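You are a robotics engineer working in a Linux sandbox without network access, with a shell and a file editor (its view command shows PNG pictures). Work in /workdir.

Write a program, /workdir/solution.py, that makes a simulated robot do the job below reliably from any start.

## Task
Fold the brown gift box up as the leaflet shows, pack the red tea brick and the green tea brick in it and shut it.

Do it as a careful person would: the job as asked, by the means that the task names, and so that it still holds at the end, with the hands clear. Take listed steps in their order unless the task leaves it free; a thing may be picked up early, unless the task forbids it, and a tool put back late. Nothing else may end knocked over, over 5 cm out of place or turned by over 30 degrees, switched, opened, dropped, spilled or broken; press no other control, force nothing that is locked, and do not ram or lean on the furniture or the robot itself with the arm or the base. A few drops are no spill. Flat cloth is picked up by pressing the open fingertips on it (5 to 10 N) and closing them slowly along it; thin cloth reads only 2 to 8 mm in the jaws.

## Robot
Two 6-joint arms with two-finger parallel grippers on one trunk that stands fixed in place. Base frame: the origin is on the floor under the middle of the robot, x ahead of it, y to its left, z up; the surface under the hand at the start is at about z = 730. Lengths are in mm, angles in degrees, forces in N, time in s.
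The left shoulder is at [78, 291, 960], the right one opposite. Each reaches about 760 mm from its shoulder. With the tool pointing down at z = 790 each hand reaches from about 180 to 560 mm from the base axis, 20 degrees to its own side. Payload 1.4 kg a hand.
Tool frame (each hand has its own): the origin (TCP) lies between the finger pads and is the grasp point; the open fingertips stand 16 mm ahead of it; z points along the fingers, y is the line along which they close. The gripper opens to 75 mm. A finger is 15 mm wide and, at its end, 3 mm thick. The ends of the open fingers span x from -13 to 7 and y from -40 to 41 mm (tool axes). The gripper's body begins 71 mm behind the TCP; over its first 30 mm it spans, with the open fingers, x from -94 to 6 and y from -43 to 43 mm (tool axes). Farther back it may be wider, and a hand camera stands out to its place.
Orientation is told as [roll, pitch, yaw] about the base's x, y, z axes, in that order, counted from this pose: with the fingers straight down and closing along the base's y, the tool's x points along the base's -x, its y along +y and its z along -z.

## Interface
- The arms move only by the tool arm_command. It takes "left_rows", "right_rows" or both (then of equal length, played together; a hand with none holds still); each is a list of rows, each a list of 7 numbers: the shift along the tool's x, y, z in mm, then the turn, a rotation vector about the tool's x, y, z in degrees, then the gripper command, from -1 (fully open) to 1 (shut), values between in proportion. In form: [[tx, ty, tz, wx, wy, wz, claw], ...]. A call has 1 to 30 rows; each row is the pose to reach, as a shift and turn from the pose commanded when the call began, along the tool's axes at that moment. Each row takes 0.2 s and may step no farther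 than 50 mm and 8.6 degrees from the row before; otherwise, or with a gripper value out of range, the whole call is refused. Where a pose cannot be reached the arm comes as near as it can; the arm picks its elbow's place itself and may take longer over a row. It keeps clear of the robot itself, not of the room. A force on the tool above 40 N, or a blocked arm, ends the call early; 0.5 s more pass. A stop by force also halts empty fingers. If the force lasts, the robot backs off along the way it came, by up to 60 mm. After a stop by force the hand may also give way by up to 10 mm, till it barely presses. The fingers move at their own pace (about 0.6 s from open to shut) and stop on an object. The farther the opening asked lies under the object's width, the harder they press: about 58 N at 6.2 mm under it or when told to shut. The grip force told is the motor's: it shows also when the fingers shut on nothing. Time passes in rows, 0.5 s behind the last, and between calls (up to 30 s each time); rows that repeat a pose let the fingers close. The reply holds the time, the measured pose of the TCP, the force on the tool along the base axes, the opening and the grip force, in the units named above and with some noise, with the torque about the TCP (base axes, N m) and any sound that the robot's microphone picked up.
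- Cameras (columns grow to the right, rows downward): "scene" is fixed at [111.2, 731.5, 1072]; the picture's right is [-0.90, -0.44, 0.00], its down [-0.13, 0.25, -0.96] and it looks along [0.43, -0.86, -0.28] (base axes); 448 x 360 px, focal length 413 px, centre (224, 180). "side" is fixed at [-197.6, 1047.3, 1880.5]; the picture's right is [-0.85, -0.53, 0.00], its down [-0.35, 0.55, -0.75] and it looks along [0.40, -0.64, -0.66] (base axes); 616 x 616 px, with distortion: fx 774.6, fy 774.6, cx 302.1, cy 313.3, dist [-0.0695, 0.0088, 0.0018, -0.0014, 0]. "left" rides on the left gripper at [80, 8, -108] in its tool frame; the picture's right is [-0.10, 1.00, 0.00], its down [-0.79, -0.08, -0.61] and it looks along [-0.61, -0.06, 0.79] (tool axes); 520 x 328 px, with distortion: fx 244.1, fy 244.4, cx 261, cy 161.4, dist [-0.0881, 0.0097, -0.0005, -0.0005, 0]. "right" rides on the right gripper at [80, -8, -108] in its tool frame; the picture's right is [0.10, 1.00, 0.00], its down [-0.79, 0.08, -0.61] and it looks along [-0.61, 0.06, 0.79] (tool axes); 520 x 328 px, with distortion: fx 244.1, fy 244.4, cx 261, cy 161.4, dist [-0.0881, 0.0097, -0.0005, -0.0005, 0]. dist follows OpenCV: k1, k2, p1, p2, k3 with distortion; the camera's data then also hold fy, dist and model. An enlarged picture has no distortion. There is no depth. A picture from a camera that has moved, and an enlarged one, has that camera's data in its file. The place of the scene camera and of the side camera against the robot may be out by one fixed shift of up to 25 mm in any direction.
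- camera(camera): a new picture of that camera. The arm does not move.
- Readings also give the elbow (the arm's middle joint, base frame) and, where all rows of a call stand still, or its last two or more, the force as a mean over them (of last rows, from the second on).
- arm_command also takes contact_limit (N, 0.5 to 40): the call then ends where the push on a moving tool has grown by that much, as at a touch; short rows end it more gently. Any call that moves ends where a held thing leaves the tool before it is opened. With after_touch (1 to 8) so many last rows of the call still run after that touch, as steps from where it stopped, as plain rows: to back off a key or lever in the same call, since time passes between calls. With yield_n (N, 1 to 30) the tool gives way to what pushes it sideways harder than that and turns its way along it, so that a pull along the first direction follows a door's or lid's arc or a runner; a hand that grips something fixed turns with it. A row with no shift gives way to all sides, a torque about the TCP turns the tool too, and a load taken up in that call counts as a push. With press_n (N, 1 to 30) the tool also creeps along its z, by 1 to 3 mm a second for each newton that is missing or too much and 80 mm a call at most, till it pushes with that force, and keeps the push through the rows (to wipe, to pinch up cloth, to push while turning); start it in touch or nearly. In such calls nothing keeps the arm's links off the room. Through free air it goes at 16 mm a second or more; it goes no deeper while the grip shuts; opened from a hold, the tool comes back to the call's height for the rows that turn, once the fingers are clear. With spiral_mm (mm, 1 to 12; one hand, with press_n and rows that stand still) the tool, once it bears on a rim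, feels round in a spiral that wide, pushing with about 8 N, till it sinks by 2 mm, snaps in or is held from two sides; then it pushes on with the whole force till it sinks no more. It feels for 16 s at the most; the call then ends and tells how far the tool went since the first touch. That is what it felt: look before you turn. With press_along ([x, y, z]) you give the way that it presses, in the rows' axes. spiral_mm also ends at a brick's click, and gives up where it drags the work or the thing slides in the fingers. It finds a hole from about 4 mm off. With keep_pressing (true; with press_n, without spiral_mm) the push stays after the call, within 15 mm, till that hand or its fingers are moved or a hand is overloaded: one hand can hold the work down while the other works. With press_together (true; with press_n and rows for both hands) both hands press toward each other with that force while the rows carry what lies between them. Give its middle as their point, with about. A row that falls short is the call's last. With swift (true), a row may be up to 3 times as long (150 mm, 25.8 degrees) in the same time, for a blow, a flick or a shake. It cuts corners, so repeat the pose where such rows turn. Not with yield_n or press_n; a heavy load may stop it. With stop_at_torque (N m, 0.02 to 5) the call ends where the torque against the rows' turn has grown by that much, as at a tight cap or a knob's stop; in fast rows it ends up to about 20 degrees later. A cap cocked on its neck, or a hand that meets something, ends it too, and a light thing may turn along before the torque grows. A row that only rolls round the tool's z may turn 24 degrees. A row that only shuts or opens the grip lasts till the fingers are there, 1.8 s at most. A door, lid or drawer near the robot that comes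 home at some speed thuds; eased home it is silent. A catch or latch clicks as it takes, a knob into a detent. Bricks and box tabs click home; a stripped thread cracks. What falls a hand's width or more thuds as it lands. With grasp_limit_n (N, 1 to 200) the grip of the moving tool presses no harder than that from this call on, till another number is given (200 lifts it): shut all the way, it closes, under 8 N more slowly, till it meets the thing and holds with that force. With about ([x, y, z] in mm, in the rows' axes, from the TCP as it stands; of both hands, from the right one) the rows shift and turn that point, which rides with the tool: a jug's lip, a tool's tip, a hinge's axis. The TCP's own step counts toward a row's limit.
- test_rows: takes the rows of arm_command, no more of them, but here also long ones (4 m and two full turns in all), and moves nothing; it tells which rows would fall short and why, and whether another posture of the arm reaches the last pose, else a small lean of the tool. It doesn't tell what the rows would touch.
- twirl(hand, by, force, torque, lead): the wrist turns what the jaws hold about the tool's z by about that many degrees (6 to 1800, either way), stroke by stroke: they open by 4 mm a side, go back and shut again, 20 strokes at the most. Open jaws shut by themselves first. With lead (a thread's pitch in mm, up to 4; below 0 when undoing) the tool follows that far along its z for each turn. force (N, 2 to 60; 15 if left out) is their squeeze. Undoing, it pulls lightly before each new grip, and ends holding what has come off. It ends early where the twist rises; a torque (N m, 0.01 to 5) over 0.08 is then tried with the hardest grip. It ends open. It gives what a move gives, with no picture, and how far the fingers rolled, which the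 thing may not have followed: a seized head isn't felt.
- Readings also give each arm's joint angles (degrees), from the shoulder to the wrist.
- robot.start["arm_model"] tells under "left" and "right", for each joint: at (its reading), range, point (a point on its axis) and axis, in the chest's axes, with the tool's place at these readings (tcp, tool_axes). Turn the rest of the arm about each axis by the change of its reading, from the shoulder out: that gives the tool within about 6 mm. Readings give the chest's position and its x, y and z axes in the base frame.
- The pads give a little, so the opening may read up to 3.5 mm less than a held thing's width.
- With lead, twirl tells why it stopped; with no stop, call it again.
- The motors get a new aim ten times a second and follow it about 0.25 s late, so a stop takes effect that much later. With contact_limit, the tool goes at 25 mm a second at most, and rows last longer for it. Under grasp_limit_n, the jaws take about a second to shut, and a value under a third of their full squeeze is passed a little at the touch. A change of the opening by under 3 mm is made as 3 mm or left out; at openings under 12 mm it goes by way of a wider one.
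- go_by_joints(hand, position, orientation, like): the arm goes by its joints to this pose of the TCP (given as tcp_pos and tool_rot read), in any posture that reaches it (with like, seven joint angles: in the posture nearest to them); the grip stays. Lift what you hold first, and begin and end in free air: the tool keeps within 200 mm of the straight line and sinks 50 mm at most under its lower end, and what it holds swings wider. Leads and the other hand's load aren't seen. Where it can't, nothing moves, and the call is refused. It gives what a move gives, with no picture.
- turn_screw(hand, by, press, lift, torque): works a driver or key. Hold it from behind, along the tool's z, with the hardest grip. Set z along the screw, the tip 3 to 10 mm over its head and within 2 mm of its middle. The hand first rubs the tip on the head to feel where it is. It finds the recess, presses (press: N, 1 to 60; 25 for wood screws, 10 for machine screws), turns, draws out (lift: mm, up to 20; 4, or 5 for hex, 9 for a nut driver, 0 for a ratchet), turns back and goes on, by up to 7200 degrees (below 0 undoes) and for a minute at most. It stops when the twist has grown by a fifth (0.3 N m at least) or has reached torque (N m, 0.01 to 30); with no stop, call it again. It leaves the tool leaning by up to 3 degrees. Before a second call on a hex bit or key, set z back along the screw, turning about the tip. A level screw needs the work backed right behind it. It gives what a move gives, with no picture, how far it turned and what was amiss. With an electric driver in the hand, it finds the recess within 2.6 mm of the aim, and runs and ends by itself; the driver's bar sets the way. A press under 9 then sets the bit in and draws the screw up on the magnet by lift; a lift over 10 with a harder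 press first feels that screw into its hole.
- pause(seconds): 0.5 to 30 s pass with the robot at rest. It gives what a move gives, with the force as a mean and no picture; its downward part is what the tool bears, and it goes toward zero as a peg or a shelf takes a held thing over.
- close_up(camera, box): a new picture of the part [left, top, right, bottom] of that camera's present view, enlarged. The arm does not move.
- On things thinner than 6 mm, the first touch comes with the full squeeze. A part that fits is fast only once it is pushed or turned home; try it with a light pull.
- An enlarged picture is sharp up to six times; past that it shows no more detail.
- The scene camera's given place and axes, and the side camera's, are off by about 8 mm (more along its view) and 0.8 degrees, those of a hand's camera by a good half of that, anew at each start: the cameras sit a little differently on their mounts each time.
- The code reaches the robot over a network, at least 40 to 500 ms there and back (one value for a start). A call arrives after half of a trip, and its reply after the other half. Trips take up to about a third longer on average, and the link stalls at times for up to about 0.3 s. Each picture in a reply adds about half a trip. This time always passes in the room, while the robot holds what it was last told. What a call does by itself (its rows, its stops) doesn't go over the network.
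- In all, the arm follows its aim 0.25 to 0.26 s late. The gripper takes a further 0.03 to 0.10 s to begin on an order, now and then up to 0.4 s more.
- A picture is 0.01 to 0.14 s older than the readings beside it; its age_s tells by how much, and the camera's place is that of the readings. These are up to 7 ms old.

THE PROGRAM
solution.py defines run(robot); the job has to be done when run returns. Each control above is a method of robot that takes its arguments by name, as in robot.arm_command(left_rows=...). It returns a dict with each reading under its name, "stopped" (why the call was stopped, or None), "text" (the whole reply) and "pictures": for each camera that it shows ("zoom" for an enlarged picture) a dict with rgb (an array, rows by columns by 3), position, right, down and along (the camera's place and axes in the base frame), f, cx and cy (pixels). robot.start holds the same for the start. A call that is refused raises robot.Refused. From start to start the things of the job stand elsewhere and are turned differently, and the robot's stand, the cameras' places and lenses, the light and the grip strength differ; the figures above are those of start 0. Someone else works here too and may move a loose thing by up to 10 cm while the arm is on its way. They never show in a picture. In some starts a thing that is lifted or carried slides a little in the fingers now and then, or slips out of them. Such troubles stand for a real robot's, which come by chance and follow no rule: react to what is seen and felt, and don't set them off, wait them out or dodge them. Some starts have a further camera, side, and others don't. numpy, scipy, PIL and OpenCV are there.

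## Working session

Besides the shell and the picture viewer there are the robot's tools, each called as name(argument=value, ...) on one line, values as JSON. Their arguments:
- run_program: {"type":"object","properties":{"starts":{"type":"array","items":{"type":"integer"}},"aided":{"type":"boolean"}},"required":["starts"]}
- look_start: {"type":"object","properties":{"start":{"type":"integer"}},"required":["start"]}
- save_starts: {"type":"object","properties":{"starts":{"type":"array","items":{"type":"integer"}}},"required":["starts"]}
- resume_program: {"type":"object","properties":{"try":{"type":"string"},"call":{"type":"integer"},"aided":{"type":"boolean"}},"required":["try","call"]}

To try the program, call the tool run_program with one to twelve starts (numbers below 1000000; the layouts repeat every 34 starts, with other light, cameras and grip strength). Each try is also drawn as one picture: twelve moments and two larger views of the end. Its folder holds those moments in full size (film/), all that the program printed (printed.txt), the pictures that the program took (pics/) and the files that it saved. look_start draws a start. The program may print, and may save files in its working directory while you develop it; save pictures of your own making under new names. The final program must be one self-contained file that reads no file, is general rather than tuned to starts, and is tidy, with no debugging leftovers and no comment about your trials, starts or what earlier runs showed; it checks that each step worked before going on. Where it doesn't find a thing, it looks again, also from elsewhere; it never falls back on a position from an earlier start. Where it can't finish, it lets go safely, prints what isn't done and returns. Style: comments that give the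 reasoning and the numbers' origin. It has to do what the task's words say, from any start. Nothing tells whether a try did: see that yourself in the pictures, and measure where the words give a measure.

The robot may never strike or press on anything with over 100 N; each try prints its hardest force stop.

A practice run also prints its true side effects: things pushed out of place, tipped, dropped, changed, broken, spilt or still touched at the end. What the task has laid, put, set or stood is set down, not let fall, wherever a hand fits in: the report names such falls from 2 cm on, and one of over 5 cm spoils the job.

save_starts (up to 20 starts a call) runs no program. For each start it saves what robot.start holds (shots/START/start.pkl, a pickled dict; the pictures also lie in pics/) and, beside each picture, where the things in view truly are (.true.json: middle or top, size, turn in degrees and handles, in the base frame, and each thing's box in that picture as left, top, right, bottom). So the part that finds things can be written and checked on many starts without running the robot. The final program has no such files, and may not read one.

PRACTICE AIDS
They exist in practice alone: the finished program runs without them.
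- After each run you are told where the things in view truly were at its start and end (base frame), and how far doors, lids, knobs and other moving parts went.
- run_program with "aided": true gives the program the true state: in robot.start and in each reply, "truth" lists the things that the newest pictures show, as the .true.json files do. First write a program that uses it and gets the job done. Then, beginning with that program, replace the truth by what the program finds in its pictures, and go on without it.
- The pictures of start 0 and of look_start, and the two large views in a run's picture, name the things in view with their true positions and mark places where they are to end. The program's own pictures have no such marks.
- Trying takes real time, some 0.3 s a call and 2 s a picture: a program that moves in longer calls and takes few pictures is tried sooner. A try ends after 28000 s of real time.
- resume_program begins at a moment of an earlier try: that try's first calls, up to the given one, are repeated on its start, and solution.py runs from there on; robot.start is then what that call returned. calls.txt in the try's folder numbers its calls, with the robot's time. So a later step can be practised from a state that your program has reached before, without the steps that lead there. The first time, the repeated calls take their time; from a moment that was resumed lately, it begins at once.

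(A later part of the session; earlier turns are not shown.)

View /workdir/start0/pics/000_side.png

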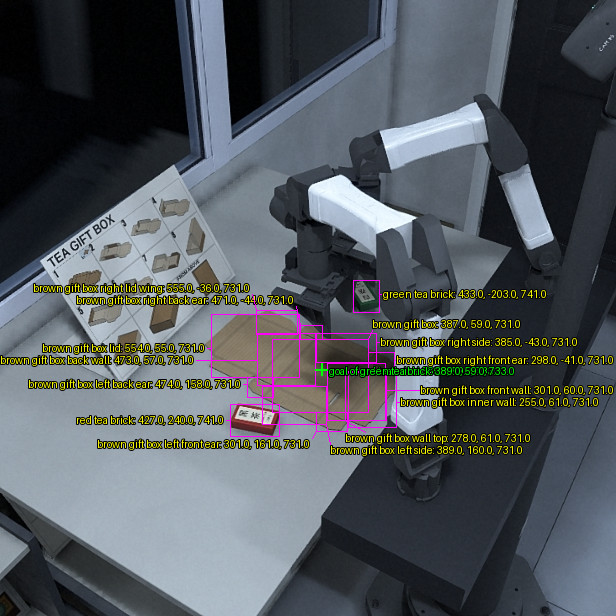

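```bash
cd /workdir; cat runs/020_start5/log.txt | head -120; ls runs | tail -20; cat dev/x2.py; python3 - <<'E'
import pickle,numpy as np
L=pickle.load(open('dev/layouts.pkl','rb'))
for k in (L if isinstance(L,dict) else range(len(L))):
    l=L[k]
    B=l['B']; print(k, np.round(B[:2,3]) if np.ndim(B)==2 else np.round(B), round(np.degrees(np.arctan2(B[1,0],B[0,0]))) if np.ndim(B)==2 else '', round(l['near']), round(l['far']), l['bricks'])
E
```

```text
cal left 0.36 [-1.5 0.1 5.5]
cal right 0.48 [-1.4 2.1 -2.7]
survey [0.847972972972973, 0.8571428571428571, 0.848605577689243]
found c7 t4 B[352 -46]-4 196.80344809233705 626.0672002723184
== mark survey call 7
right side 12.333333333333334 right 1 -8
  look right c10 met0.86 box[353.8 -42.7 355.9] err[1.8 -2.7 -0.6 -2.5 -0.2 -0.8]
land [1.2 1.6 -0.0] [4.1 3.4] [-2 -2 19]
shut c16 t21 r:F[1 -3 25] w41.1 g14 B[351 -50]-4 [-3.6 1.3]
roll15 c17 t24 r:F[1 -3 16] w40.5 g9 B[351 -50]-4 RS=21 [-0.6 1.0]
roll30 c18 t26 r:F[-1 -5 11] w34.7 g14 B[351 -49]-4 RS=34 [-4.6 0.8]
roll42 c19 t28 r:F[-3 -5 10] w34.0 g10 B[351 -46]-3 RS=45 [-2.4 0.7]
pinched c23 t34 r:F[1 1 -0] w56.4 g0 B[351 -46]-3 RS=20
== mark right side pinched call 23
  look right c25 met0.77 box[354.7 -43.5 356.2] err[0.5 -1.7 -1.4 -2.2 1.1 -0.8] RS=15/20
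table c27 t39 r:F[0 -11 20] w22.1 g0 B[351 -46]-3 [-51.4 3.1]
under c31 t45 r:F[-1 -0 1] w22.4 g0 B[351 -46]-3 [-33.9 5.4] [-33.1 5.3] [1.3 -0.9 -1.6]
bit c33 t47 r:F[-1 -3 8] w2.4 g51 B[351 -36]-3 RS=48
aligned c34 t50 r:F[1 -0 -1] w2.0 g51 B[352 -41]-4 tilt1 RS=52 LS=1
swung c35 t54 r:F[-1 -1 1] w2.0 g51 B[355 -39]-3 tilt2 RS=102 FW=2 LFE=2
bitten c38 t59 r:F[0 0 -1] w29.9 g0 B[354 -47]-4 RS=54 FW=1
== mark right side bitten call 38
  look right c40 met0.73 box[353.2 -44.0 355.5] err[0.5 -1.5 0.7 -2.9 -0.4 -0.8] RS=54/54
land [-0.1 2.1 -0.0] [47.0 3.6] [-2 -4 16]
sq90 c46 t71 r:F[1 -2 23] w49.6 g0 B[354 -47]-4 RS=94 w50 [45.2 2.2] [-2.9 14.1]
sq120 c47 t75 r:F[0 0 21] w41.8 g0 B[354 -47]-4 RS=114 w42 [45.2 1.3] [8.8 21.7]
sq140.0 c48 t76 r:F[1 3 20] w33.3 g0 B[354 -47]-4 RS=130 w33 [42.6 1.9] [13.3 17.7]
held c49 t83 r:F[1 3 20] w33.3 g0 B[354 -47]-4
  look right c53 met0.79 box[353.4 -43.0 355.6] err[0.5 -1.4 0.1 -3.0 -0.6 -0.8] RS=76/76
squeezed c53 t87 r:F[1 -0 -0] w61.5 g0 B[354 -47]-4 RS=76
== mark right side call 53
left side 6.090795908257064 left -1 15
  look left c56 met0.88 box[354.4 -41.2 356.1] err[-4.1 8.6 -0.6 -2.5 0.3 1.2]
land [2.5 0.2 -0.0] [3.9 3.8] [-2 0 15]
shut c62 t103 l:F[1 3 25] w42.5 g9 B[354 -43]-4 [-2.4 1.0]
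roll15 c63 t106 l:F[0 2 24] w41.5 g12 B[354 -44]-4 LS=23 [0.7 4.4]
roll30 c64 t109 l:F[1 2 18] w34.7 g11 B[354 -44]-4 LS=38 [-3.7 7.3]
roll42 c65 t111 l:F[1 -0 17] w34.7 g10 B[354 -44]-4 LS=49 [-1.5 8.0]
pinched c69 t116 l:F[1 -1 -2] w56.8 g0 B[354 -43]-4 LS=22
== mark left side pinched call 69
  look left c71 met0.58 box[354.1 -40.6 356.4] err[-4.0 7.9 1.7 -2.6 -0.1 0.9] LS=16/22
table c73 t122 l:F[-3 7 14] w21.8 g0 B[354 -43]-4 LS=19 [-51.8 0.8]
under c76 t127 l:F[-1 1 1] w21.8 g0 B[354 -44]-4 [-33.2 3.1] [-32.6 2.8] [0.9 0.3 -1.1]
bit c78 t129 l:F[-1 2 7] w3.1 g44 B[351 -56]-7 LS=43
aligned c79 t131 l:F[-0 0 -1] w2.0 g39 B[352 -51]-6 tilt1 LS=51
swung c80 t136 l:F[-1 -1 9] w2.0 g38 B[356 -61]-5 LS=102
bitten c83 t142 l:F[-1 -2 -1] w30.3 g0 B[358 -51]-4 LS=54
== mark left side bitten call 83
  look left c85 met0.87 box[356.6 -44.0 356.1] err[-5.1 9.2 0.2 -2.0 0.6 1.0] LS=55/54
land [2.4 -1.0 -0.0] [48.3 5.1] [-2 2 12]
sq90 c91 t155 l:F[1 2 25] w50.0 g0 B[358 -51]-4 LS=98 w50 [46.7 4.8] [-1.9 16.6]
  # 92 ['stopped in row 12 (left hand): the force on the tool passed its limit at 40 N (the readings are from after the stop); the commanded pose is now the measured one']
sq120 c92 t157 l:F[2 -3 7] w41.5 g1 B[358 -51]-4 LS=118 w42 [45.2 10.6] [8.5 29.9]
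sq140.0 c93 t162 l:F[2 -3 25] w34.7 g0 B[358 -53]-4 LFE=1 LS=123 w33 [42.7 5.5] [12.4 22.2]
held c94 t168 l:F[2 -3 25] w34.7 g0 B[357 -52]-4
  look left c98 met0.84 box[356.6 -46.6 356.4] err[-4.9 9.3 -0.8 -1.9 0.6 0.9] LS=73/72
squeezed c98 t173 l:F[1 0 -1] w60.5 g0 B[357 -53]-4 LS=72
== mark left side call 98
009_start0
010_start0
011_start26
012_start26
013_start26
014_start26
015_start26
016_start21
017_start21
018_start21
019_start21
020_start5
020_start6
020_start8
021_start18
021_start6
021_start8
022_start14
022_start6
022_start8
def run(robot):
    rig, at = begin(robot)
    survey(rig)
    rng = np.random.default_rng(int(rig.world.x[0]))
    works = [side_work('left'), side_work('right')]
    works.sort(key=lambda w: -choose(w, rig.world.box(), rig.far)[0])
    for w in works:
        m, hand, stance, _ = choose(w, rig.world.box(), rig.far)
        rig.rest(OTHER[hand]); w.start(rig, hand, stance); c = stance.crease; L = w.length; lean = c.lean
        if solve_arm(hand, rig.world.box() @ c.tool(0, 0, 10))[1] < 3: continue
        rig.travel(hand, w.placed(c.tool(5, 40, -5, 26)), 52)
        for r0 in (0.5, -5.5, -0.5, -4.5, -1.5, -3.5, -2.5):
            pre, press, clamp = 6, 26, 12
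            floor = w.land(pre + 2, r0, L + pre + 6)
            at = lambda roll, width, force, above=0, y=pre: w.placed(c.tool(y, floor + above, roll, width / 2), -force * Z)
            w.go(at(r0, L + pre + 6, press * .6, y=pre + 2), (at(r0, L + pre, press), L + pre), step=2.5, hold=1, grasp_limit_n=200); w0 = rig.width(hand); g0 = rig.reply[hand + '_grasp_force']; f = rig.force(hand)[2]
            tq = (rig.world.box() @ c.frame)[:3, 0] @ rig.reply[hand + '_torque']
            w.go((at(r0, L + pre, press), 0), at(r0, L + pre, press), at(r0, L + pre, press), at(r0 + 8, L + pre - 1, press), turn=2.7, hold=0, grasp_limit_n=int(clamp))
            s = f"TRIAL {hand} lean{lean * c.flip} r0{r0} | w{w0} g{g0:.0f} F{f:.0f} T{tq:.2f} | {Dev.truth[w.name]['now']:.1f}/{rig.width(hand):.0f}"
            w.go((at(0, L + pre + 7, 0, 3), L + pre + 7), at(r0, L + pre + 7, 0, 30), grasp_limit_n=200)
            rig.world.loosen(Tracker.BOX, 2, 0.5)
            log(s, 'rest', Dev.truth[w.name]['now'])
0 [387.  59.] -1 233 657 {'red': array([[ 9.51056516e-01, -3.09016994e-01,  0.00000000e+00,
         4.27000000e+02],
       [ 3.09016994e-01,  9.51056516e-01,  0.00000000e+00,
         2.40000000e+02],
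       [ 0.00000000e+00,  0.00000000e+00,  1.00000000e+00,
         7.30000000e+02],
       [ 0.00000000e+00,  0.00000000e+00,  0.00000000e+00,
         1.00000000e+00]]), 'green': array([[-7.88010754e-01, -6.15661475e-01,  0.00000000e+00,
         4.33000000e+02],
       [ 6.15661475e-01, -7.88010754e-01,  0.00000000e+00,
        -2.03000000e+02],
       [ 0.00000000e+00,  0.00000000e+00,  1.00000000e+00,
         7.30000000e+02],
       [ 0.00000000e+00,  0.00000000e+00,  0.00000000e+00,
         1.00000000e+00]])}
1 [438.  -6.] 16 273 714 {'red': array([[ 8.48048096e-01,  5.29919264e-01,  0.00000000e+00,
         4.65000000e+02],
       [-5.29919264e-01,  8.48048096e-01,  0.00000000e+00,
         1.79000000e+02],
       [ 0.00000000e+00,  0.00000000e+00,  1.00000000e+00,
         7.30000000e+02],
       [ 0.00000000e+00,  0.00000000e+00,  0.00000000e+00,
         1.00000000e+00]]), 'green': array([[-2.24951054e-01,  9.74370065e-01,  0.00000000e+00,
         4.76000000e+02],
       [-9.74370065e-01, -2.24951054e-01,  0.00000000e+00,
        -2.67000000e+02],
       [ 0.00000000e+00,  0.00000000e+00,  1.00000000e+00,
         7.30000000e+02],
       [ 0.00000000e+00,  0.00000000e+00,  0.00000000e+00,
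         1.00000000e+00]])}
2 [390.   7.] -18 224 665 {'red': array([[-5.73576436e-01,  8.19152044e-01,  0.00000000e+00,
         4.42000000e+02],
       [-8.19152044e-01, -5.73576436e-01,  0.00000000e+00,
         1.95000000e+02],
       [ 0.00000000e+00,  0.00000000e+00,  1.00000000e+00,
         7.30000000e+02],
       [ 0.00000000e+00,  0.00000000e+00,  0.00000000e+00,
         1.00000000e+00]]), 'green': array([[-6.81998360e-01,  7.31353702e-01,  0.00000000e+00,
         3.69000000e+02],
       [-7.31353702e-01, -6.81998360e-01,  0.00000000e+00,
        -2.63000000e+02],
       [ 0.00000000e+00,  0.00000000e+00,  1.00000000e+00,
         7.30000000e+02],
       [ 0.00000000e+00,  0.00000000e+00,  0.00000000e+00,
         1.00000000e+00]])}
3 [438.   7.] 0 285 707 {'red': array([[-8.74619707e-01,  4.84809620e-01,  0.00000000e+00,
         4.41000000e+02],
       [-4.84809620e-01, -8.74619707e-01,  0.00000000e+00,
         2.15000000e+02],
       [ 0.00000000e+00,  0.00000000e+00,  1.00000000e+00,
         7.30000000e+02],
       [ 0.00000000e+00,  0.00000000e+00,  0.00000000e+00,
         1.00000000e+00]]), 'green': array([[-3.74606593e-01,  9.27183855e-01,  0.00000000e+00,
         4.93000000e+02],
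       [-9.27183855e-01, -3.74606593e-01,  0.00000000e+00,
        -1.92000000e+02],
       [ 0.00000000e+00,  0.00000000e+00,  1.00000000e+00,
         7.30000000e+02],
       [ 0.00000000e+00,  0.00000000e+00,  0.00000000e+00,
         1.00000000e+00]])}
4 [446.  37.] 1 292 716 {'red': array([[ 2.41921896e-01, -9.70295726e-01,  0.00000000e+00,
         4.77000000e+02],
       [ 9.70295726e-01,  2.41921896e-01,  0.00000000e+00,
         2.62000000e+02],
       [ 0.00000000e+00,  0.00000000e+00,  1.00000000e+00,
         7.30000000e+02],
       [ 0.00000000e+00,  0.00000000e+00,  0.00000000e+00,
         1.00000000e+00]]), 'green': array([[-9.97564050e-01,  6.97564737e-02,  0.00000000e+00,
         4.95000000e+02],
       [-6.97564737e-02, -9.97564050e-01,  0.00000000e+00,
        -1.58000000e+02],
       [ 0.00000000e+00,  0.00000000e+00,  1.00000000e+00,
         7.30000000e+02],
       [ 0.00000000e+00,  0.00000000e+00,  0.00000000e+00,
         1.00000000e+00]])}
5 [352. -46.] -4 195 625 {'red': array([[ 6.97564737e-02,  9.97564050e-01,  0.00000000e+00,
         3.80000000e+02],
       [-9.97564050e-01,  6.97564737e-02,  0.00000000e+00,
         1.86000000e+02],
       [ 0.00000000e+00,  0.00000000e+00,  1.00000000e+00,
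         7.30000000e+02],
       [ 0.00000000e+00,  0.00000000e+00,  0.00000000e+00,
         1.00000000e+00]]), 'green': array([[ 9.96194698e-01, -8.71557427e-02,  0.00000000e+00,
         4.11000000e+02],
       [ 8.71557427e-02,  9.96194698e-01,  0.00000000e+00,
        -2.59000000e+02],
       [ 0.00000000e+00,  0.00000000e+00,  1.00000000e+00,
         7.30000000e+02],
       [ 0.00000000e+00,  0.00000000e+00,  0.00000000e+00,
         1.00000000e+00]])}
6 [438.  -6.] 7 279 713 {'red': array([[-9.33580426e-01, -3.58367950e-01,  0.00000000e+00,
         4.66000000e+02],
       [ 3.58367950e-01, -9.33580426e-01,  0.00000000e+00,
         2.78000000e+02],
       [ 0.00000000e+00,  0.00000000e+00,  1.00000000e+00,
         7.30000000e+02],
       [ 0.00000000e+00,  0.00000000e+00,  0.00000000e+00,
         1.00000000e+00]]), 'green': array([[-5.00000000e-01, -8.66025404e-01,  0.00000000e+00,
         5.24000000e+02],
       [ 8.66025404e-01, -5.00000000e-01,  0.00000000e+00,
        -1.89000000e+02],
       [ 0.00000000e+00,  0.00000000e+00,  1.00000000e+00,
         7.30000000e+02],
       [ 0.00000000e+00,  0.00000000e+00,  0.00000000e+00,
         1.00000000e+00]])}
7 [398. 127.] -9 238 673 {'red': array([[ 7.88010754e-01, -6.15661475e-01,  0.00000000e+00,
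         4.50000000e+02],
       [ 6.15661475e-01,  7.88010754e-01,  0.00000000e+00,
         3.37000000e+02],
       [ 0.00000000e+00,  0.00000000e+00,  1.00000000e+00,
         7.30000000e+02],
       [ 0.00000000e+00,  0.00000000e+00,  0.00000000e+00,
         1.00000000e+00]]), 'green': array([[ 9.96194698e-01, -8.71557427e-02,  0.00000000e+00,
         3.75000000e+02],
       [ 8.71557427e-02,  9.96194698e-01,  0.00000000e+00,
        -8.10000000e+01],
       [ 0.00000000e+00,  0.00000000e+00,  1.00000000e+00,
         7.30000000e+02],
       [ 0.00000000e+00,  0.00000000e+00,  0.00000000e+00,
         1.00000000e+00]])}
8 [395.  29.] 9 235 670 {'red': array([[-9.27183855e-01, -3.74606593e-01,  0.00000000e+00,
         3.66000000e+02],
       [ 3.74606593e-01, -9.27183855e-01,  0.00000000e+00,
         2.98000000e+02],
       [ 0.00000000e+00,  0.00000000e+00,  1.00000000e+00,
         7.30000000e+02],
       [ 0.00000000e+00,  0.00000000e+00,  0.00000000e+00,
         1.00000000e+00]]), 'green': array([[-6.01815023e-01,  7.98635510e-01,  0.00000000e+00,
         4.55000000e+02],
       [-7.98635510e-01, -6.01815023e-01,  0.00000000e+00,
        -1.81000000e+02],
       [ 0.00000000e+00,  0.00000000e+00,  1.00000000e+00,
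         7.30000000e+02],
       [ 0.00000000e+00,  0.00000000e+00,  0.00000000e+00,
         1.00000000e+00]])}
9 [392. -39.] 39 228 642 {'red': array([[-1.0000000e+00, -1.2246468e-16,  0.0000000e+00,  4.1900000e+02],
       [ 1.2246468e-16, -1.0000000e+00,  0.0000000e+00,  2.1600000e+02],
       [ 0.0000000e+00,  0.0000000e+00,  1.0000000e+00,  7.3000000e+02],
       [ 0.0000000e+00,  0.0000000e+00,  0.0000000e+00,  1.0000000e+00]]), 'green': array([[-9.06307787e-01, -4.22618262e-01,  0.00000000e+00,
         4.27000000e+02],
       [ 4.22618262e-01, -9.06307787e-01,  0.00000000e+00,
        -2.86000000e+02],
       [ 0.00000000e+00,  0.00000000e+00,  1.00000000e+00,
         7.30000000e+02],
       [ 0.00000000e+00,  0.00000000e+00,  0.00000000e+00,
         1.00000000e+00]])}
10 [351.  97.] -33 184 611 {'red': array([[-9.33580426e-01,  3.58367950e-01,  0.00000000e+00,
         3.80000000e+02],
       [-3.58367950e-01, -9.33580426e-01,  0.00000000e+00,
         2.90000000e+02],
       [ 0.00000000e+00,  0.00000000e+00,  1.00000000e+00,
         7.30000000e+02],
       [ 0.00000000e+00,  0.00000000e+00,  0.00000000e+00,
         1.00000000e+00]]), 'green': array([[ 8.38670568e-01,  5.44639035e-01,  0.00000000e+00,
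         3.83000000e+02],
       [-5.44639035e-01,  8.38670568e-01,  0.00000000e+00,
        -1.42000000e+02],
       [ 0.00000000e+00,  0.00000000e+00,  1.00000000e+00,
         7.30000000e+02],
       [ 0.00000000e+00,  0.00000000e+00,  0.00000000e+00,
         1.00000000e+00]])}
11 [438. -47.] -2 283 709 {'red': array([[-9.61261696e-01,  2.75637356e-01,  0.00000000e+00,
         4.49000000e+02],
       [-2.75637356e-01, -9.61261696e-01,  0.00000000e+00,
         1.65000000e+02],
       [ 0.00000000e+00,  0.00000000e+00,  1.00000000e+00,
         7.30000000e+02],
       [ 0.00000000e+00,  0.00000000e+00,  0.00000000e+00,
         1.00000000e+00]]), 'green': array([[ 9.92546152e-01, -1.21869343e-01,  0.00000000e+00,
         4.18000000e+02],
       [ 1.21869343e-01,  9.92546152e-01,  0.00000000e+00,
        -2.60000000e+02],
       [ 0.00000000e+00,  0.00000000e+00,  1.00000000e+00,
         7.30000000e+02],
       [ 0.00000000e+00,  0.00000000e+00,  0.00000000e+00,
         1.00000000e+00]])}
12 [451.   1.] 13 288 727 {'red': array([[-8.38670568e-01,  5.44639035e-01,  0.00000000e+00,
         4.10000000e+02],
       [-5.44639035e-01, -8.38670568e-01,  0.00000000e+00,
         2.68000000e+02],
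       [ 0.00000000e+00,  0.00000000e+00,  1.00000000e+00,
         7.30000000e+02],
       [ 0.00000000e+00,  0.00000000e+00,  0.00000000e+00,
         1.00000000e+00]]), 'green': array([[ 9.06307787e-01, -4.22618262e-01,  0.00000000e+00,
         4.34000000e+02],
       [ 4.22618262e-01,  9.06307787e-01,  0.00000000e+00,
        -1.69000000e+02],
       [ 0.00000000e+00,  0.00000000e+00,  1.00000000e+00,
         7.30000000e+02],
       [ 0.00000000e+00,  0.00000000e+00,  0.00000000e+00,
         1.00000000e+00]])}
13 [ 447. -110.] -30 279 712 {'red': array([[-2.75637356e-01,  9.61261696e-01,  0.00000000e+00,
< truncated lines 293-296 >
...0.00000000e+00,  1.00000000e+00,
         7.30000000e+02],
       [ 0.00000000e+00,  0.00000000e+00,  0.00000000e+00,
         1.00000000e+00]]), 'green': array([[ 9.51056516e-01, -3.09016994e-01,  0.00000000e+00,
         4.17000000e+02],
       [ 3.09016994e-01,  9.51056516e-01,  0.00000000e+00,
        -3.07000000e+02],
       [ 0.00000000e+00,  0.00000000e+00,  1.00000000e+00,
         7.30000000e+02],
       [ 0.00000000e+00,  0.00000000e+00,  0.00000000e+00,
         1.00000000e+00]])}
14 [387. -16.] -9 227 662 {'red': array([[-7.88010754e-01,  6.15661475e-01,  0.00000000e+00,
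         4.40000000e+02],
       [-6.15661475e-01, -7.88010754e-01,  0.00000000e+00,
         1.74000000e+02],
       [ 0.00000000e+00,  0.00000000e+00,  1.00000000e+00,
         7.30000000e+02],
       [ 0.00000000e+00,  0.00000000e+00,  0.00000000e+00,
         1.00000000e+00]]), 'green': array([[-8.74619707e-01, -4.84809620e-01,  0.00000000e+00,
         4.69000000e+02],
       [ 4.84809620e-01, -8.74619707e-01,  0.00000000e+00,
        -2.33000000e+02],
       [ 0.00000000e+00,  0.00000000e+00,  1.00000000e+00,
         7.30000000e+02],
       [ 0.00000000e+00,  0.00000000e+00,  0.00000000e+00,
         1.00000000e+00]])}
15 [494.  40.] 21 327 768 {'red': array([[ 9.51056516e-01,  3.09016994e-01,  0.00000000e+00,
         5.06000000e+02],
       [-3.09016994e-01,  9.51056516e-01,  0.00000000e+00,
         3.01000000e+02],
       [ 0.00000000e+00,  0.00000000e+00,  1.00000000e+00,
         7.30000000e+02],
       [ 0.00000000e+00,  0.00000000e+00,  0.00000000e+00,
         1.00000000e+00]]), 'green': array([[-6.29320391e-01, -7.77145961e-01,  0.00000000e+00,
         5.58000000e+02],
       [ 7.77145961e-01, -6.29320391e-01,  0.00000000e+00,
        -1.24000000e+02],
       [ 0.00000000e+00,  0.00000000e+00,  1.00000000e+00,
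         7.30000000e+02],
       [ 0.00000000e+00,  0.00000000e+00,  0.00000000e+00,
         1.00000000e+00]])}
16 [402. -48.] 1 248 672 {'red': array([[ 1.21869343e-01,  9.92546152e-01,  0.00000000e+00,
         4.63000000e+02],
       [-9.92546152e-01,  1.21869343e-01,  0.00000000e+00,
         1.78000000e+02],
       [ 0.00000000e+00,  0.00000000e+00,  1.00000000e+00,
         7.30000000e+02],
       [ 0.00000000e+00,  0.00000000e+00,  0.00000000e+00,
         1.00000000e+00]]), 'green': array([[-1.21869343e-01,  9.92546152e-01,  0.00000000e+00,
         3.82000000e+02],
       [-9.92546152e-01, -1.21869343e-01,  0.00000000e+00,
        -2.49000000e+02],
       [ 0.00000000e+00,  0.00000000e+00,  1.00000000e+00,
         7.30000000e+02],
       [ 0.00000000e+00,  0.00000000e+00,  0.00000000e+00,
         1.00000000e+00]])}
17 [390. -24.] 14 226 666 {'red': array([[-7.31353702e-01,  6.81998360e-01,  0.00000000e+00,
         4.65000000e+02],
       [-6.81998360e-01, -7.31353702e-01,  0.00000000e+00,
         1.78000000e+02],
       [ 0.00000000e+00,  0.00000000e+00,  1.00000000e+00,
         7.30000000e+02],
       [ 0.00000000e+00,  0.00000000e+00,  0.00000000e+00,
         1.00000000e+00]]), 'green': array([[-2.41921896e-01,  9.70295726e-01,  0.00000000e+00,
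         4.43000000e+02],
       [-9.70295726e-01, -2.41921896e-01,  0.00000000e+00,
        -2.35000000e+02],
       [ 0.00000000e+00,  0.00000000e+00,  1.00000000e+00,
         7.30000000e+02],
       [ 0.00000000e+00,  0.00000000e+00,  0.00000000e+00,
         1.00000000e+00]])}
18 [388.  52.] 5 231 661 {'red': array([[ 4.38371147e-01,  8.98794046e-01,  0.00000000e+00,
         4.70000000e+02],
       [-8.98794046e-01,  4.38371147e-01,  0.00000000e+00,
         2.34000000e+02],
       [ 0.00000000e+00,  0.00000000e+00,  1.00000000e+00,
         7.30000000e+02],
       [ 0.00000000e+00,  0.00000000e+00,  0.00000000e+00,
         1.00000000e+00]]), 'green': array([[-8.74619707e-01,  4.84809620e-01,  0.00000000e+00,
         4.63000000e+02],
       [-4.84809620e-01, -8.74619707e-01,  0.00000000e+00,
        -2.24000000e+02],
       [ 0.00000000e+00,  0.00000000e+00,  1.00000000e+00,
         7.30000000e+02],
       [ 0.00000000e+00,  0.00000000e+00,  0.00000000e+00,
         1.00000000e+00]])}
19 [450.  32.] -136 221 621 {'red': array([[-9.90268069e-01,  1.39173101e-01,  0.00000000e+00,
         4.19000000e+02],
       [-1.39173101e-01, -9.90268069e-01,  0.00000000e+00,
         2.52000000e+02],
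       [ 0.00000000e+00,  0.00000000e+00,  1.00000000e+00,
         7.30000000e+02],
       [ 0.00000000e+00,  0.00000000e+00,  0.00000000e+00,
         1.00000000e+00]]), 'green': array([[ 9.33580426e-01,  3.58367950e-01,  0.00000000e+00,
         3.25000000e+02],
       [-3.58367950e-01,  9.33580426e-01,  0.00000000e+00,
        -2.33000000e+02],
       [ 0.00000000e+00,  0.00000000e+00,  1.00000000e+00,
         7.30000000e+02],
       [ 0.00000000e+00,  0.00000000e+00,  0.00000000e+00,
         1.00000000e+00]])}
20 [396.  31.] 4 239 669 {'red': array([[ 4.53990500e-01,  8.91006524e-01,  0.00000000e+00,
         4.34000000e+02],
       [-8.91006524e-01,  4.53990500e-01,  0.00000000e+00,
         2.80000000e+02],
       [ 0.00000000e+00,  0.00000000e+00,  1.00000000e+00,
         7.30000000e+02],
       [ 0.00000000e+00,  0.00000000e+00,  0.00000000e+00,
         1.00000000e+00]]), 'green': array([[-6.56059029e-01, -7.54709580e-01,  0.00000000e+00,
         4.56000000e+02],
       [ 7.54709580e-01, -6.56059029e-01,  0.00000000e+00,
        -1.79000000e+02],
       [ 0.00000000e+00,  0.00000000e+00,  1.00000000e+00,
         7.30000000e+02],
       [ 0.00000000e+00,  0.00000000e+00,  0.00000000e+00,
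         1.00000000e+00]])}
21 [396.  -9.] 3 240 668 {'red': array([[-5.87785252e-01,  8.09016994e-01,  0.00000000e+00,
         4.41000000e+02],
       [-8.09016994e-01, -5.87785252e-01,  0.00000000e+00,
         2.66000000e+02],
       [ 0.00000000e+00,  0.00000000e+00,  1.00000000e+00,
         7.30000000e+02],
       [ 0.00000000e+00,  0.00000000e+00,  0.00000000e+00,
         1.00000000e+00]]), 'green': array([[-9.61261696e-01,  2.75637356e-01,  0.00000000e+00,
         3.86000000e+02],
       [-2.75637356e-01, -9.61261696e-01,  0.00000000e+00,
        -2.23000000e+02],
       [ 0.00000000e+00,  0.00000000e+00,  1.00000000e+00,
         7.30000000e+02],
       [ 0.00000000e+00,  0.00000000e+00,  0.00000000e+00,
         1.00000000e+00]])}
22 [388.  77.] -36 222 643 {'red': array([[-8.38670568e-01,  5.44639035e-01,  0.00000000e+00,
         4.28000000e+02],
       [-5.44639035e-01, -8.38670568e-01,  0.00000000e+00,
         3.02000000e+02],
       [ 0.00000000e+00,  0.00000000e+00,  1.00000000e+00,
         7.30000000e+02],
       [ 0.00000000e+00,  0.00000000e+00,  0.00000000e+00,
         1.00000000e+00]]), 'green': array([[-5.87785252e-01, -8.09016994e-01,  0.00000000e+00,
         4.03000000e+02],
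       [ 8.09016994e-01, -5.87785252e-01,  0.00000000e+00,
        -1.22000000e+02],
       [ 0.00000000e+00,  0.00000000e+00,  1.00000000e+00,
         7.30000000e+02],
       [ 0.00000000e+00,  0.00000000e+00,  0.00000000e+00,
         1.00000000e+00]])}
23 [339. 137.] -19 173 614 {'red': array([[ 7.1933980e-01, -6.9465837e-01,  0.0000000e+00,  4.1400000e+02],
       [ 6.9465837e-01,  7.1933980e-01,  0.0000000e+00,  3.3700000e+02],
       [ 0.0000000e+00,  0.0000000e+00,  1.0000000e+00,  7.3000000e+02],
       [ 0.0000000e+00,  0.0000000e+00,  0.0000000e+00,  1.0000000e+00]]), 'green': array([[-9.20504853e-01,  3.90731128e-01,  0.00000000e+00,
         4.14000000e+02],
       [-3.90731128e-01, -9.20504853e-01,  0.00000000e+00,
        -7.50000000e+01],
       [ 0.00000000e+00,  0.00000000e+00,  1.00000000e+00,
         7.30000000e+02],
       [ 0.00000000e+00,  0.00000000e+00,  0.00000000e+00,
         1.00000000e+00]])}
24 [443.  62.] -17 277 719 {'red': array([[ 9.45518576e-01, -3.25568154e-01,  0.00000000e+00,
         4.99000000e+02],
       [ 3.25568154e-01,  9.45518576e-01,  0.00000000e+00,
         2.41000000e+02],
       [ 0.00000000e+00,  0.00000000e+00,  1.00000000e+00,
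         7.30000000e+02],
       [ 0.00000000e+00,  0.00000000e+00,  0.00000000e+00,
         1.00000000e+00]]), 'green': array([[-3.42020143e-01,  9.39692621e-01,  0.00000000e+00,
         4.54000000e+02],
       [-9.39692621e-01, -3.42020143e-01,  0.00000000e+00,
        -2.04000000e+02],
       [ 0.00000000e+00,  0.00000000e+00,  1.00000000e+00,
         7.30000000e+02],
       [ 0.00000000e+00,  0.00000000e+00,  0.00000000e+00,
         1.00000000e+00]])}
25 [396. 117.] -13 233 672 {'red': array([[ 7.98635510e-01,  6.01815023e-01,  0.00000000e+00,
         4.74000000e+02],
       [-6.01815023e-01,  7.98635510e-01,  0.00000000e+00,
         2.87000000e+02],
       [ 0.00000000e+00,  0.00000000e+00,  1.00000000e+00,
         7.30000000e+02],
       [ 0.00000000e+00,  0.00000000e+00,  0.00000000e+00,
         1.00000000e+00]]), 'green': array([[ 4.69471563e-01,  8.82947593e-01,  0.00000000e+00,
         3.90000000e+02],
       [-8.82947593e-01,  4.69471563e-01,  0.00000000e+00,
        -1.81000000e+02],
       [ 0.00000000e+00,  0.00000000e+00,  1.00000000e+00,
         7.30000000e+02],
       [ 0.00000000e+00,  0.00000000e+00,  0.00000000e+00,
         1.00000000e+00]])}
26 [340. -69.] -5 183 613 {'red': array([[ 6.15661475e-01,  7.88010754e-01,  0.00000000e+00,
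         3.76000000e+02],
       [-7.88010754e-01,  6.15661475e-01,  0.00000000e+00,
         1.21000000e+02],
       [ 0.00000000e+00,  0.00000000e+00,  1.00000000e+00,
         7.30000000e+02],
       [ 0.00000000e+00,  0.00000000e+00,  0.00000000e+00,
         1.00000000e+00]]), 'green': array([[-7.43144825e-01, -6.69130606e-01,  0.00000000e+00,
         3.97000000e+02],
       [ 6.69130606e-01, -7.43144825e-01,  0.00000000e+00,
        -2.92000000e+02],
       [ 0.00000000e+00,  0.00000000e+00,  1.00000000e+00,
         7.30000000e+02],
       [ 0.00000000e+00,  0.00000000e+00,  0.00000000e+00,
         1.00000000e+00]])}
27 [445. -12.] -25 277 716 {'red': array([[ 9.84807753e-01, -1.73648178e-01,  0.00000000e+00,
         5.24000000e+02],
       [ 1.73648178e-01,  9.84807753e-01,  0.00000000e+00,
         1.98000000e+02],
       [ 0.00000000e+00,  0.00000000e+00,  1.00000000e+00,
         7.30000000e+02],
       [ 0.00000000e+00,  0.00000000e+00,  0.00000000e+00,
         1.00000000e+00]]), 'green': array([[ 3.48994967e-02,  9.99390827e-01,  0.00000000e+00,
         5.17000000e+02],
       [-9.99390827e-01,  3.48994967e-02,  0.00000000e+00,
        -2.32000000e+02],
       [ 0.00000000e+00,  0.00000000e+00,  1.00000000e+00,
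         7.30000000e+02],
       [ 0.00000000e+00,  0.00000000e+00,  0.00000000e+00,
         1.00000000e+00]])}
28 [453.  14.] -14 289 729 {'red': array([[-9.90268069e-01, -1.39173101e-01,  0.00000000e+00,
         5.19000000e+02],
       [ 1.39173101e-01, -9.90268069e-01,  0.00000000e+00,
         2.77000000e+02],
       [ 0.00000000e+00,  0.00000000e+00,  1.00000000e+00,
         7.30000000e+02],
       [ 0.00000000e+00,  0.00000000e+00,  0.00000000e+00,
         1.00000000e+00]]), 'green': array([[-9.51056516e-01, -3.09016994e-01,  0.00000000e+00,
         4.53000000e+02],
       [ 3.09016994e-01, -9.51056516e-01,  0.00000000e+00,
        -1.77000000e+02],
       [ 0.00000000e+00,  0.00000000e+00,  1.00000000e+00,
         7.30000000e+02],
       [ 0.00000000e+00,  0.00000000e+00,  0.00000000e+00,
         1.00000000e+00]])}
29 [392.  52.] 1 238 662 {'red': array([[ 7.07106781e-01,  7.07106781e-01,  0.00000000e+00,
         4.53000000e+02],
       [-7.07106781e-01,  7.07106781e-01,  0.00000000e+00,
         2.77000000e+02],
       [ 0.00000000e+00,  0.00000000e+00,  1.00000000e+00,
         7.30000000e+02],
       [ 0.00000000e+00,  0.00000000e+00,  0.00000000e+00,
         1.00000000e+00]]), 'green': array([[ 4.22618262e-01,  9.06307787e-01,  0.00000000e+00,
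         4.47000000e+02],
       [-9.06307787e-01,  4.22618262e-01,  0.00000000e+00,
        -2.16000000e+02],
       [ 0.00000000e+00,  0.00000000e+00,  1.00000000e+00,
         7.30000000e+02],
       [ 0.00000000e+00,  0.00000000e+00,  0.00000000e+00,
         1.00000000e+00]])}
30 [391. 131.] 7 232 666 {'red': array([[ 9.06307787e-01,  4.22618262e-01,  0.00000000e+00,
         4.74000000e+02],
       [-4.22618262e-01,  9.06307787e-01,  0.00000000e+00,
         3.29000000e+02],
       [ 0.00000000e+00,  0.00000000e+00,  1.00000000e+00,
         7.30000000e+02],
       [ 0.00000000e+00,  0.00000000e+00,  0.00000000e+00,
         1.00000000e+00]]), 'green': array([[ 6.42787610e-01,  7.66044443e-01,  0.00000000e+00,
         3.80000000e+02],
       [-7.66044443e-01,  6.42787610e-01,  0.00000000e+00,
        -9.70000000e+01],
       [ 0.00000000e+00,  0.00000000e+00,  1.00000000e+00,
         7.30000000e+02],
       [ 0.00000000e+00,  0.00000000e+00,  0.00000000e+00,
         1.00000000e+00]])}
31 [449. 122.] -1 295 719 {'red': array([[ 9.06307787e-01,  4.22618262e-01,  0.00000000e+00,
         4.80000000e+02],
       [-4.22618262e-01,  9.06307787e-01,  0.00000000e+00,
         2.82000000e+02],
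       [ 0.00000000e+00,  0.00000000e+00,  1.00000000e+00,
         7.30000000e+02],
       [ 0.00000000e+00,  0.00000000e+00,  0.00000000e+00,
         1.00000000e+00]]), 'green': array([[-8.19152044e-01,  5.73576436e-01,  0.00000000e+00,
         5.15000000e+02],
       [-5.73576436e-01, -8.19152044e-01,  0.00000000e+00,
        -1.76000000e+02],
       [ 0.00000000e+00,  0.00000000e+00,  1.00000000e+00,
         7.30000000e+02],
       [ 0.00000000e+00,  0.00000000e+00,  0.00000000e+00,
         1.00000000e+00]])}
32 [503.  -6.] -176 240 670 {'red': array([[ 6.9465837e-01,  7.1933980e-01,  0.0000000e+00,  4.1700000e+02],
       [-7.1933980e-01,  6.9465837e-01,  0.0000000e+00,  2.2200000e+02],
       [ 0.0000000e+00,  0.0000000e+00,  1.0000000e+00,  7.3000000e+02],
       [ 0.0000000e+00,  0.0000000e+00,  0.0000000e+00,  1.0000000e+00]]), 'green': array([[ 9.78147601e-01,  2.07911691e-01,  0.00000000e+00,
         4.36000000e+02],
       [-2.07911691e-01,  9.78147601e-01,  0.00000000e+00,
        -2.52000000e+02],
       [ 0.00000000e+00,  0.00000000e+00,  1.00000000e+00,
         7.30000000e+02],
       [ 0.00000000e+00,  0.00000000e+00,  0.00000000e+00,
         1.00000000e+00]])}
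33 [444.  53.] -17 278 720 {'red': array([[ 6.01815023e-01, -7.98635510e-01,  0.00000000e+00,
         4.32000000e+02],
       [ 7.98635510e-01,  6.01815023e-01,  0.00000000e+00,
         2.80000000e+02],
       [ 0.00000000e+00,  0.00000000e+00,  1.00000000e+00,
         7.30000000e+02],
       [ 0.00000000e+00,  0.00000000e+00,  0.00000000e+00,
         1.00000000e+00]]), 'green': array([[-9.13545458e-01, -4.06736643e-01,  0.00000000e+00,
         3.81000000e+02],
       [ 4.06736643e-01, -9.13545458e-01,  0.00000000e+00,
        -1.34000000e+02],
       [ 0.00000000e+00,  0.00000000e+00,  1.00000000e+00,
         7.30000000e+02],
       [ 0.00000000e+00,  0.00000000e+00,  0.00000000e+00,
         1.00000000e+00]])}
```

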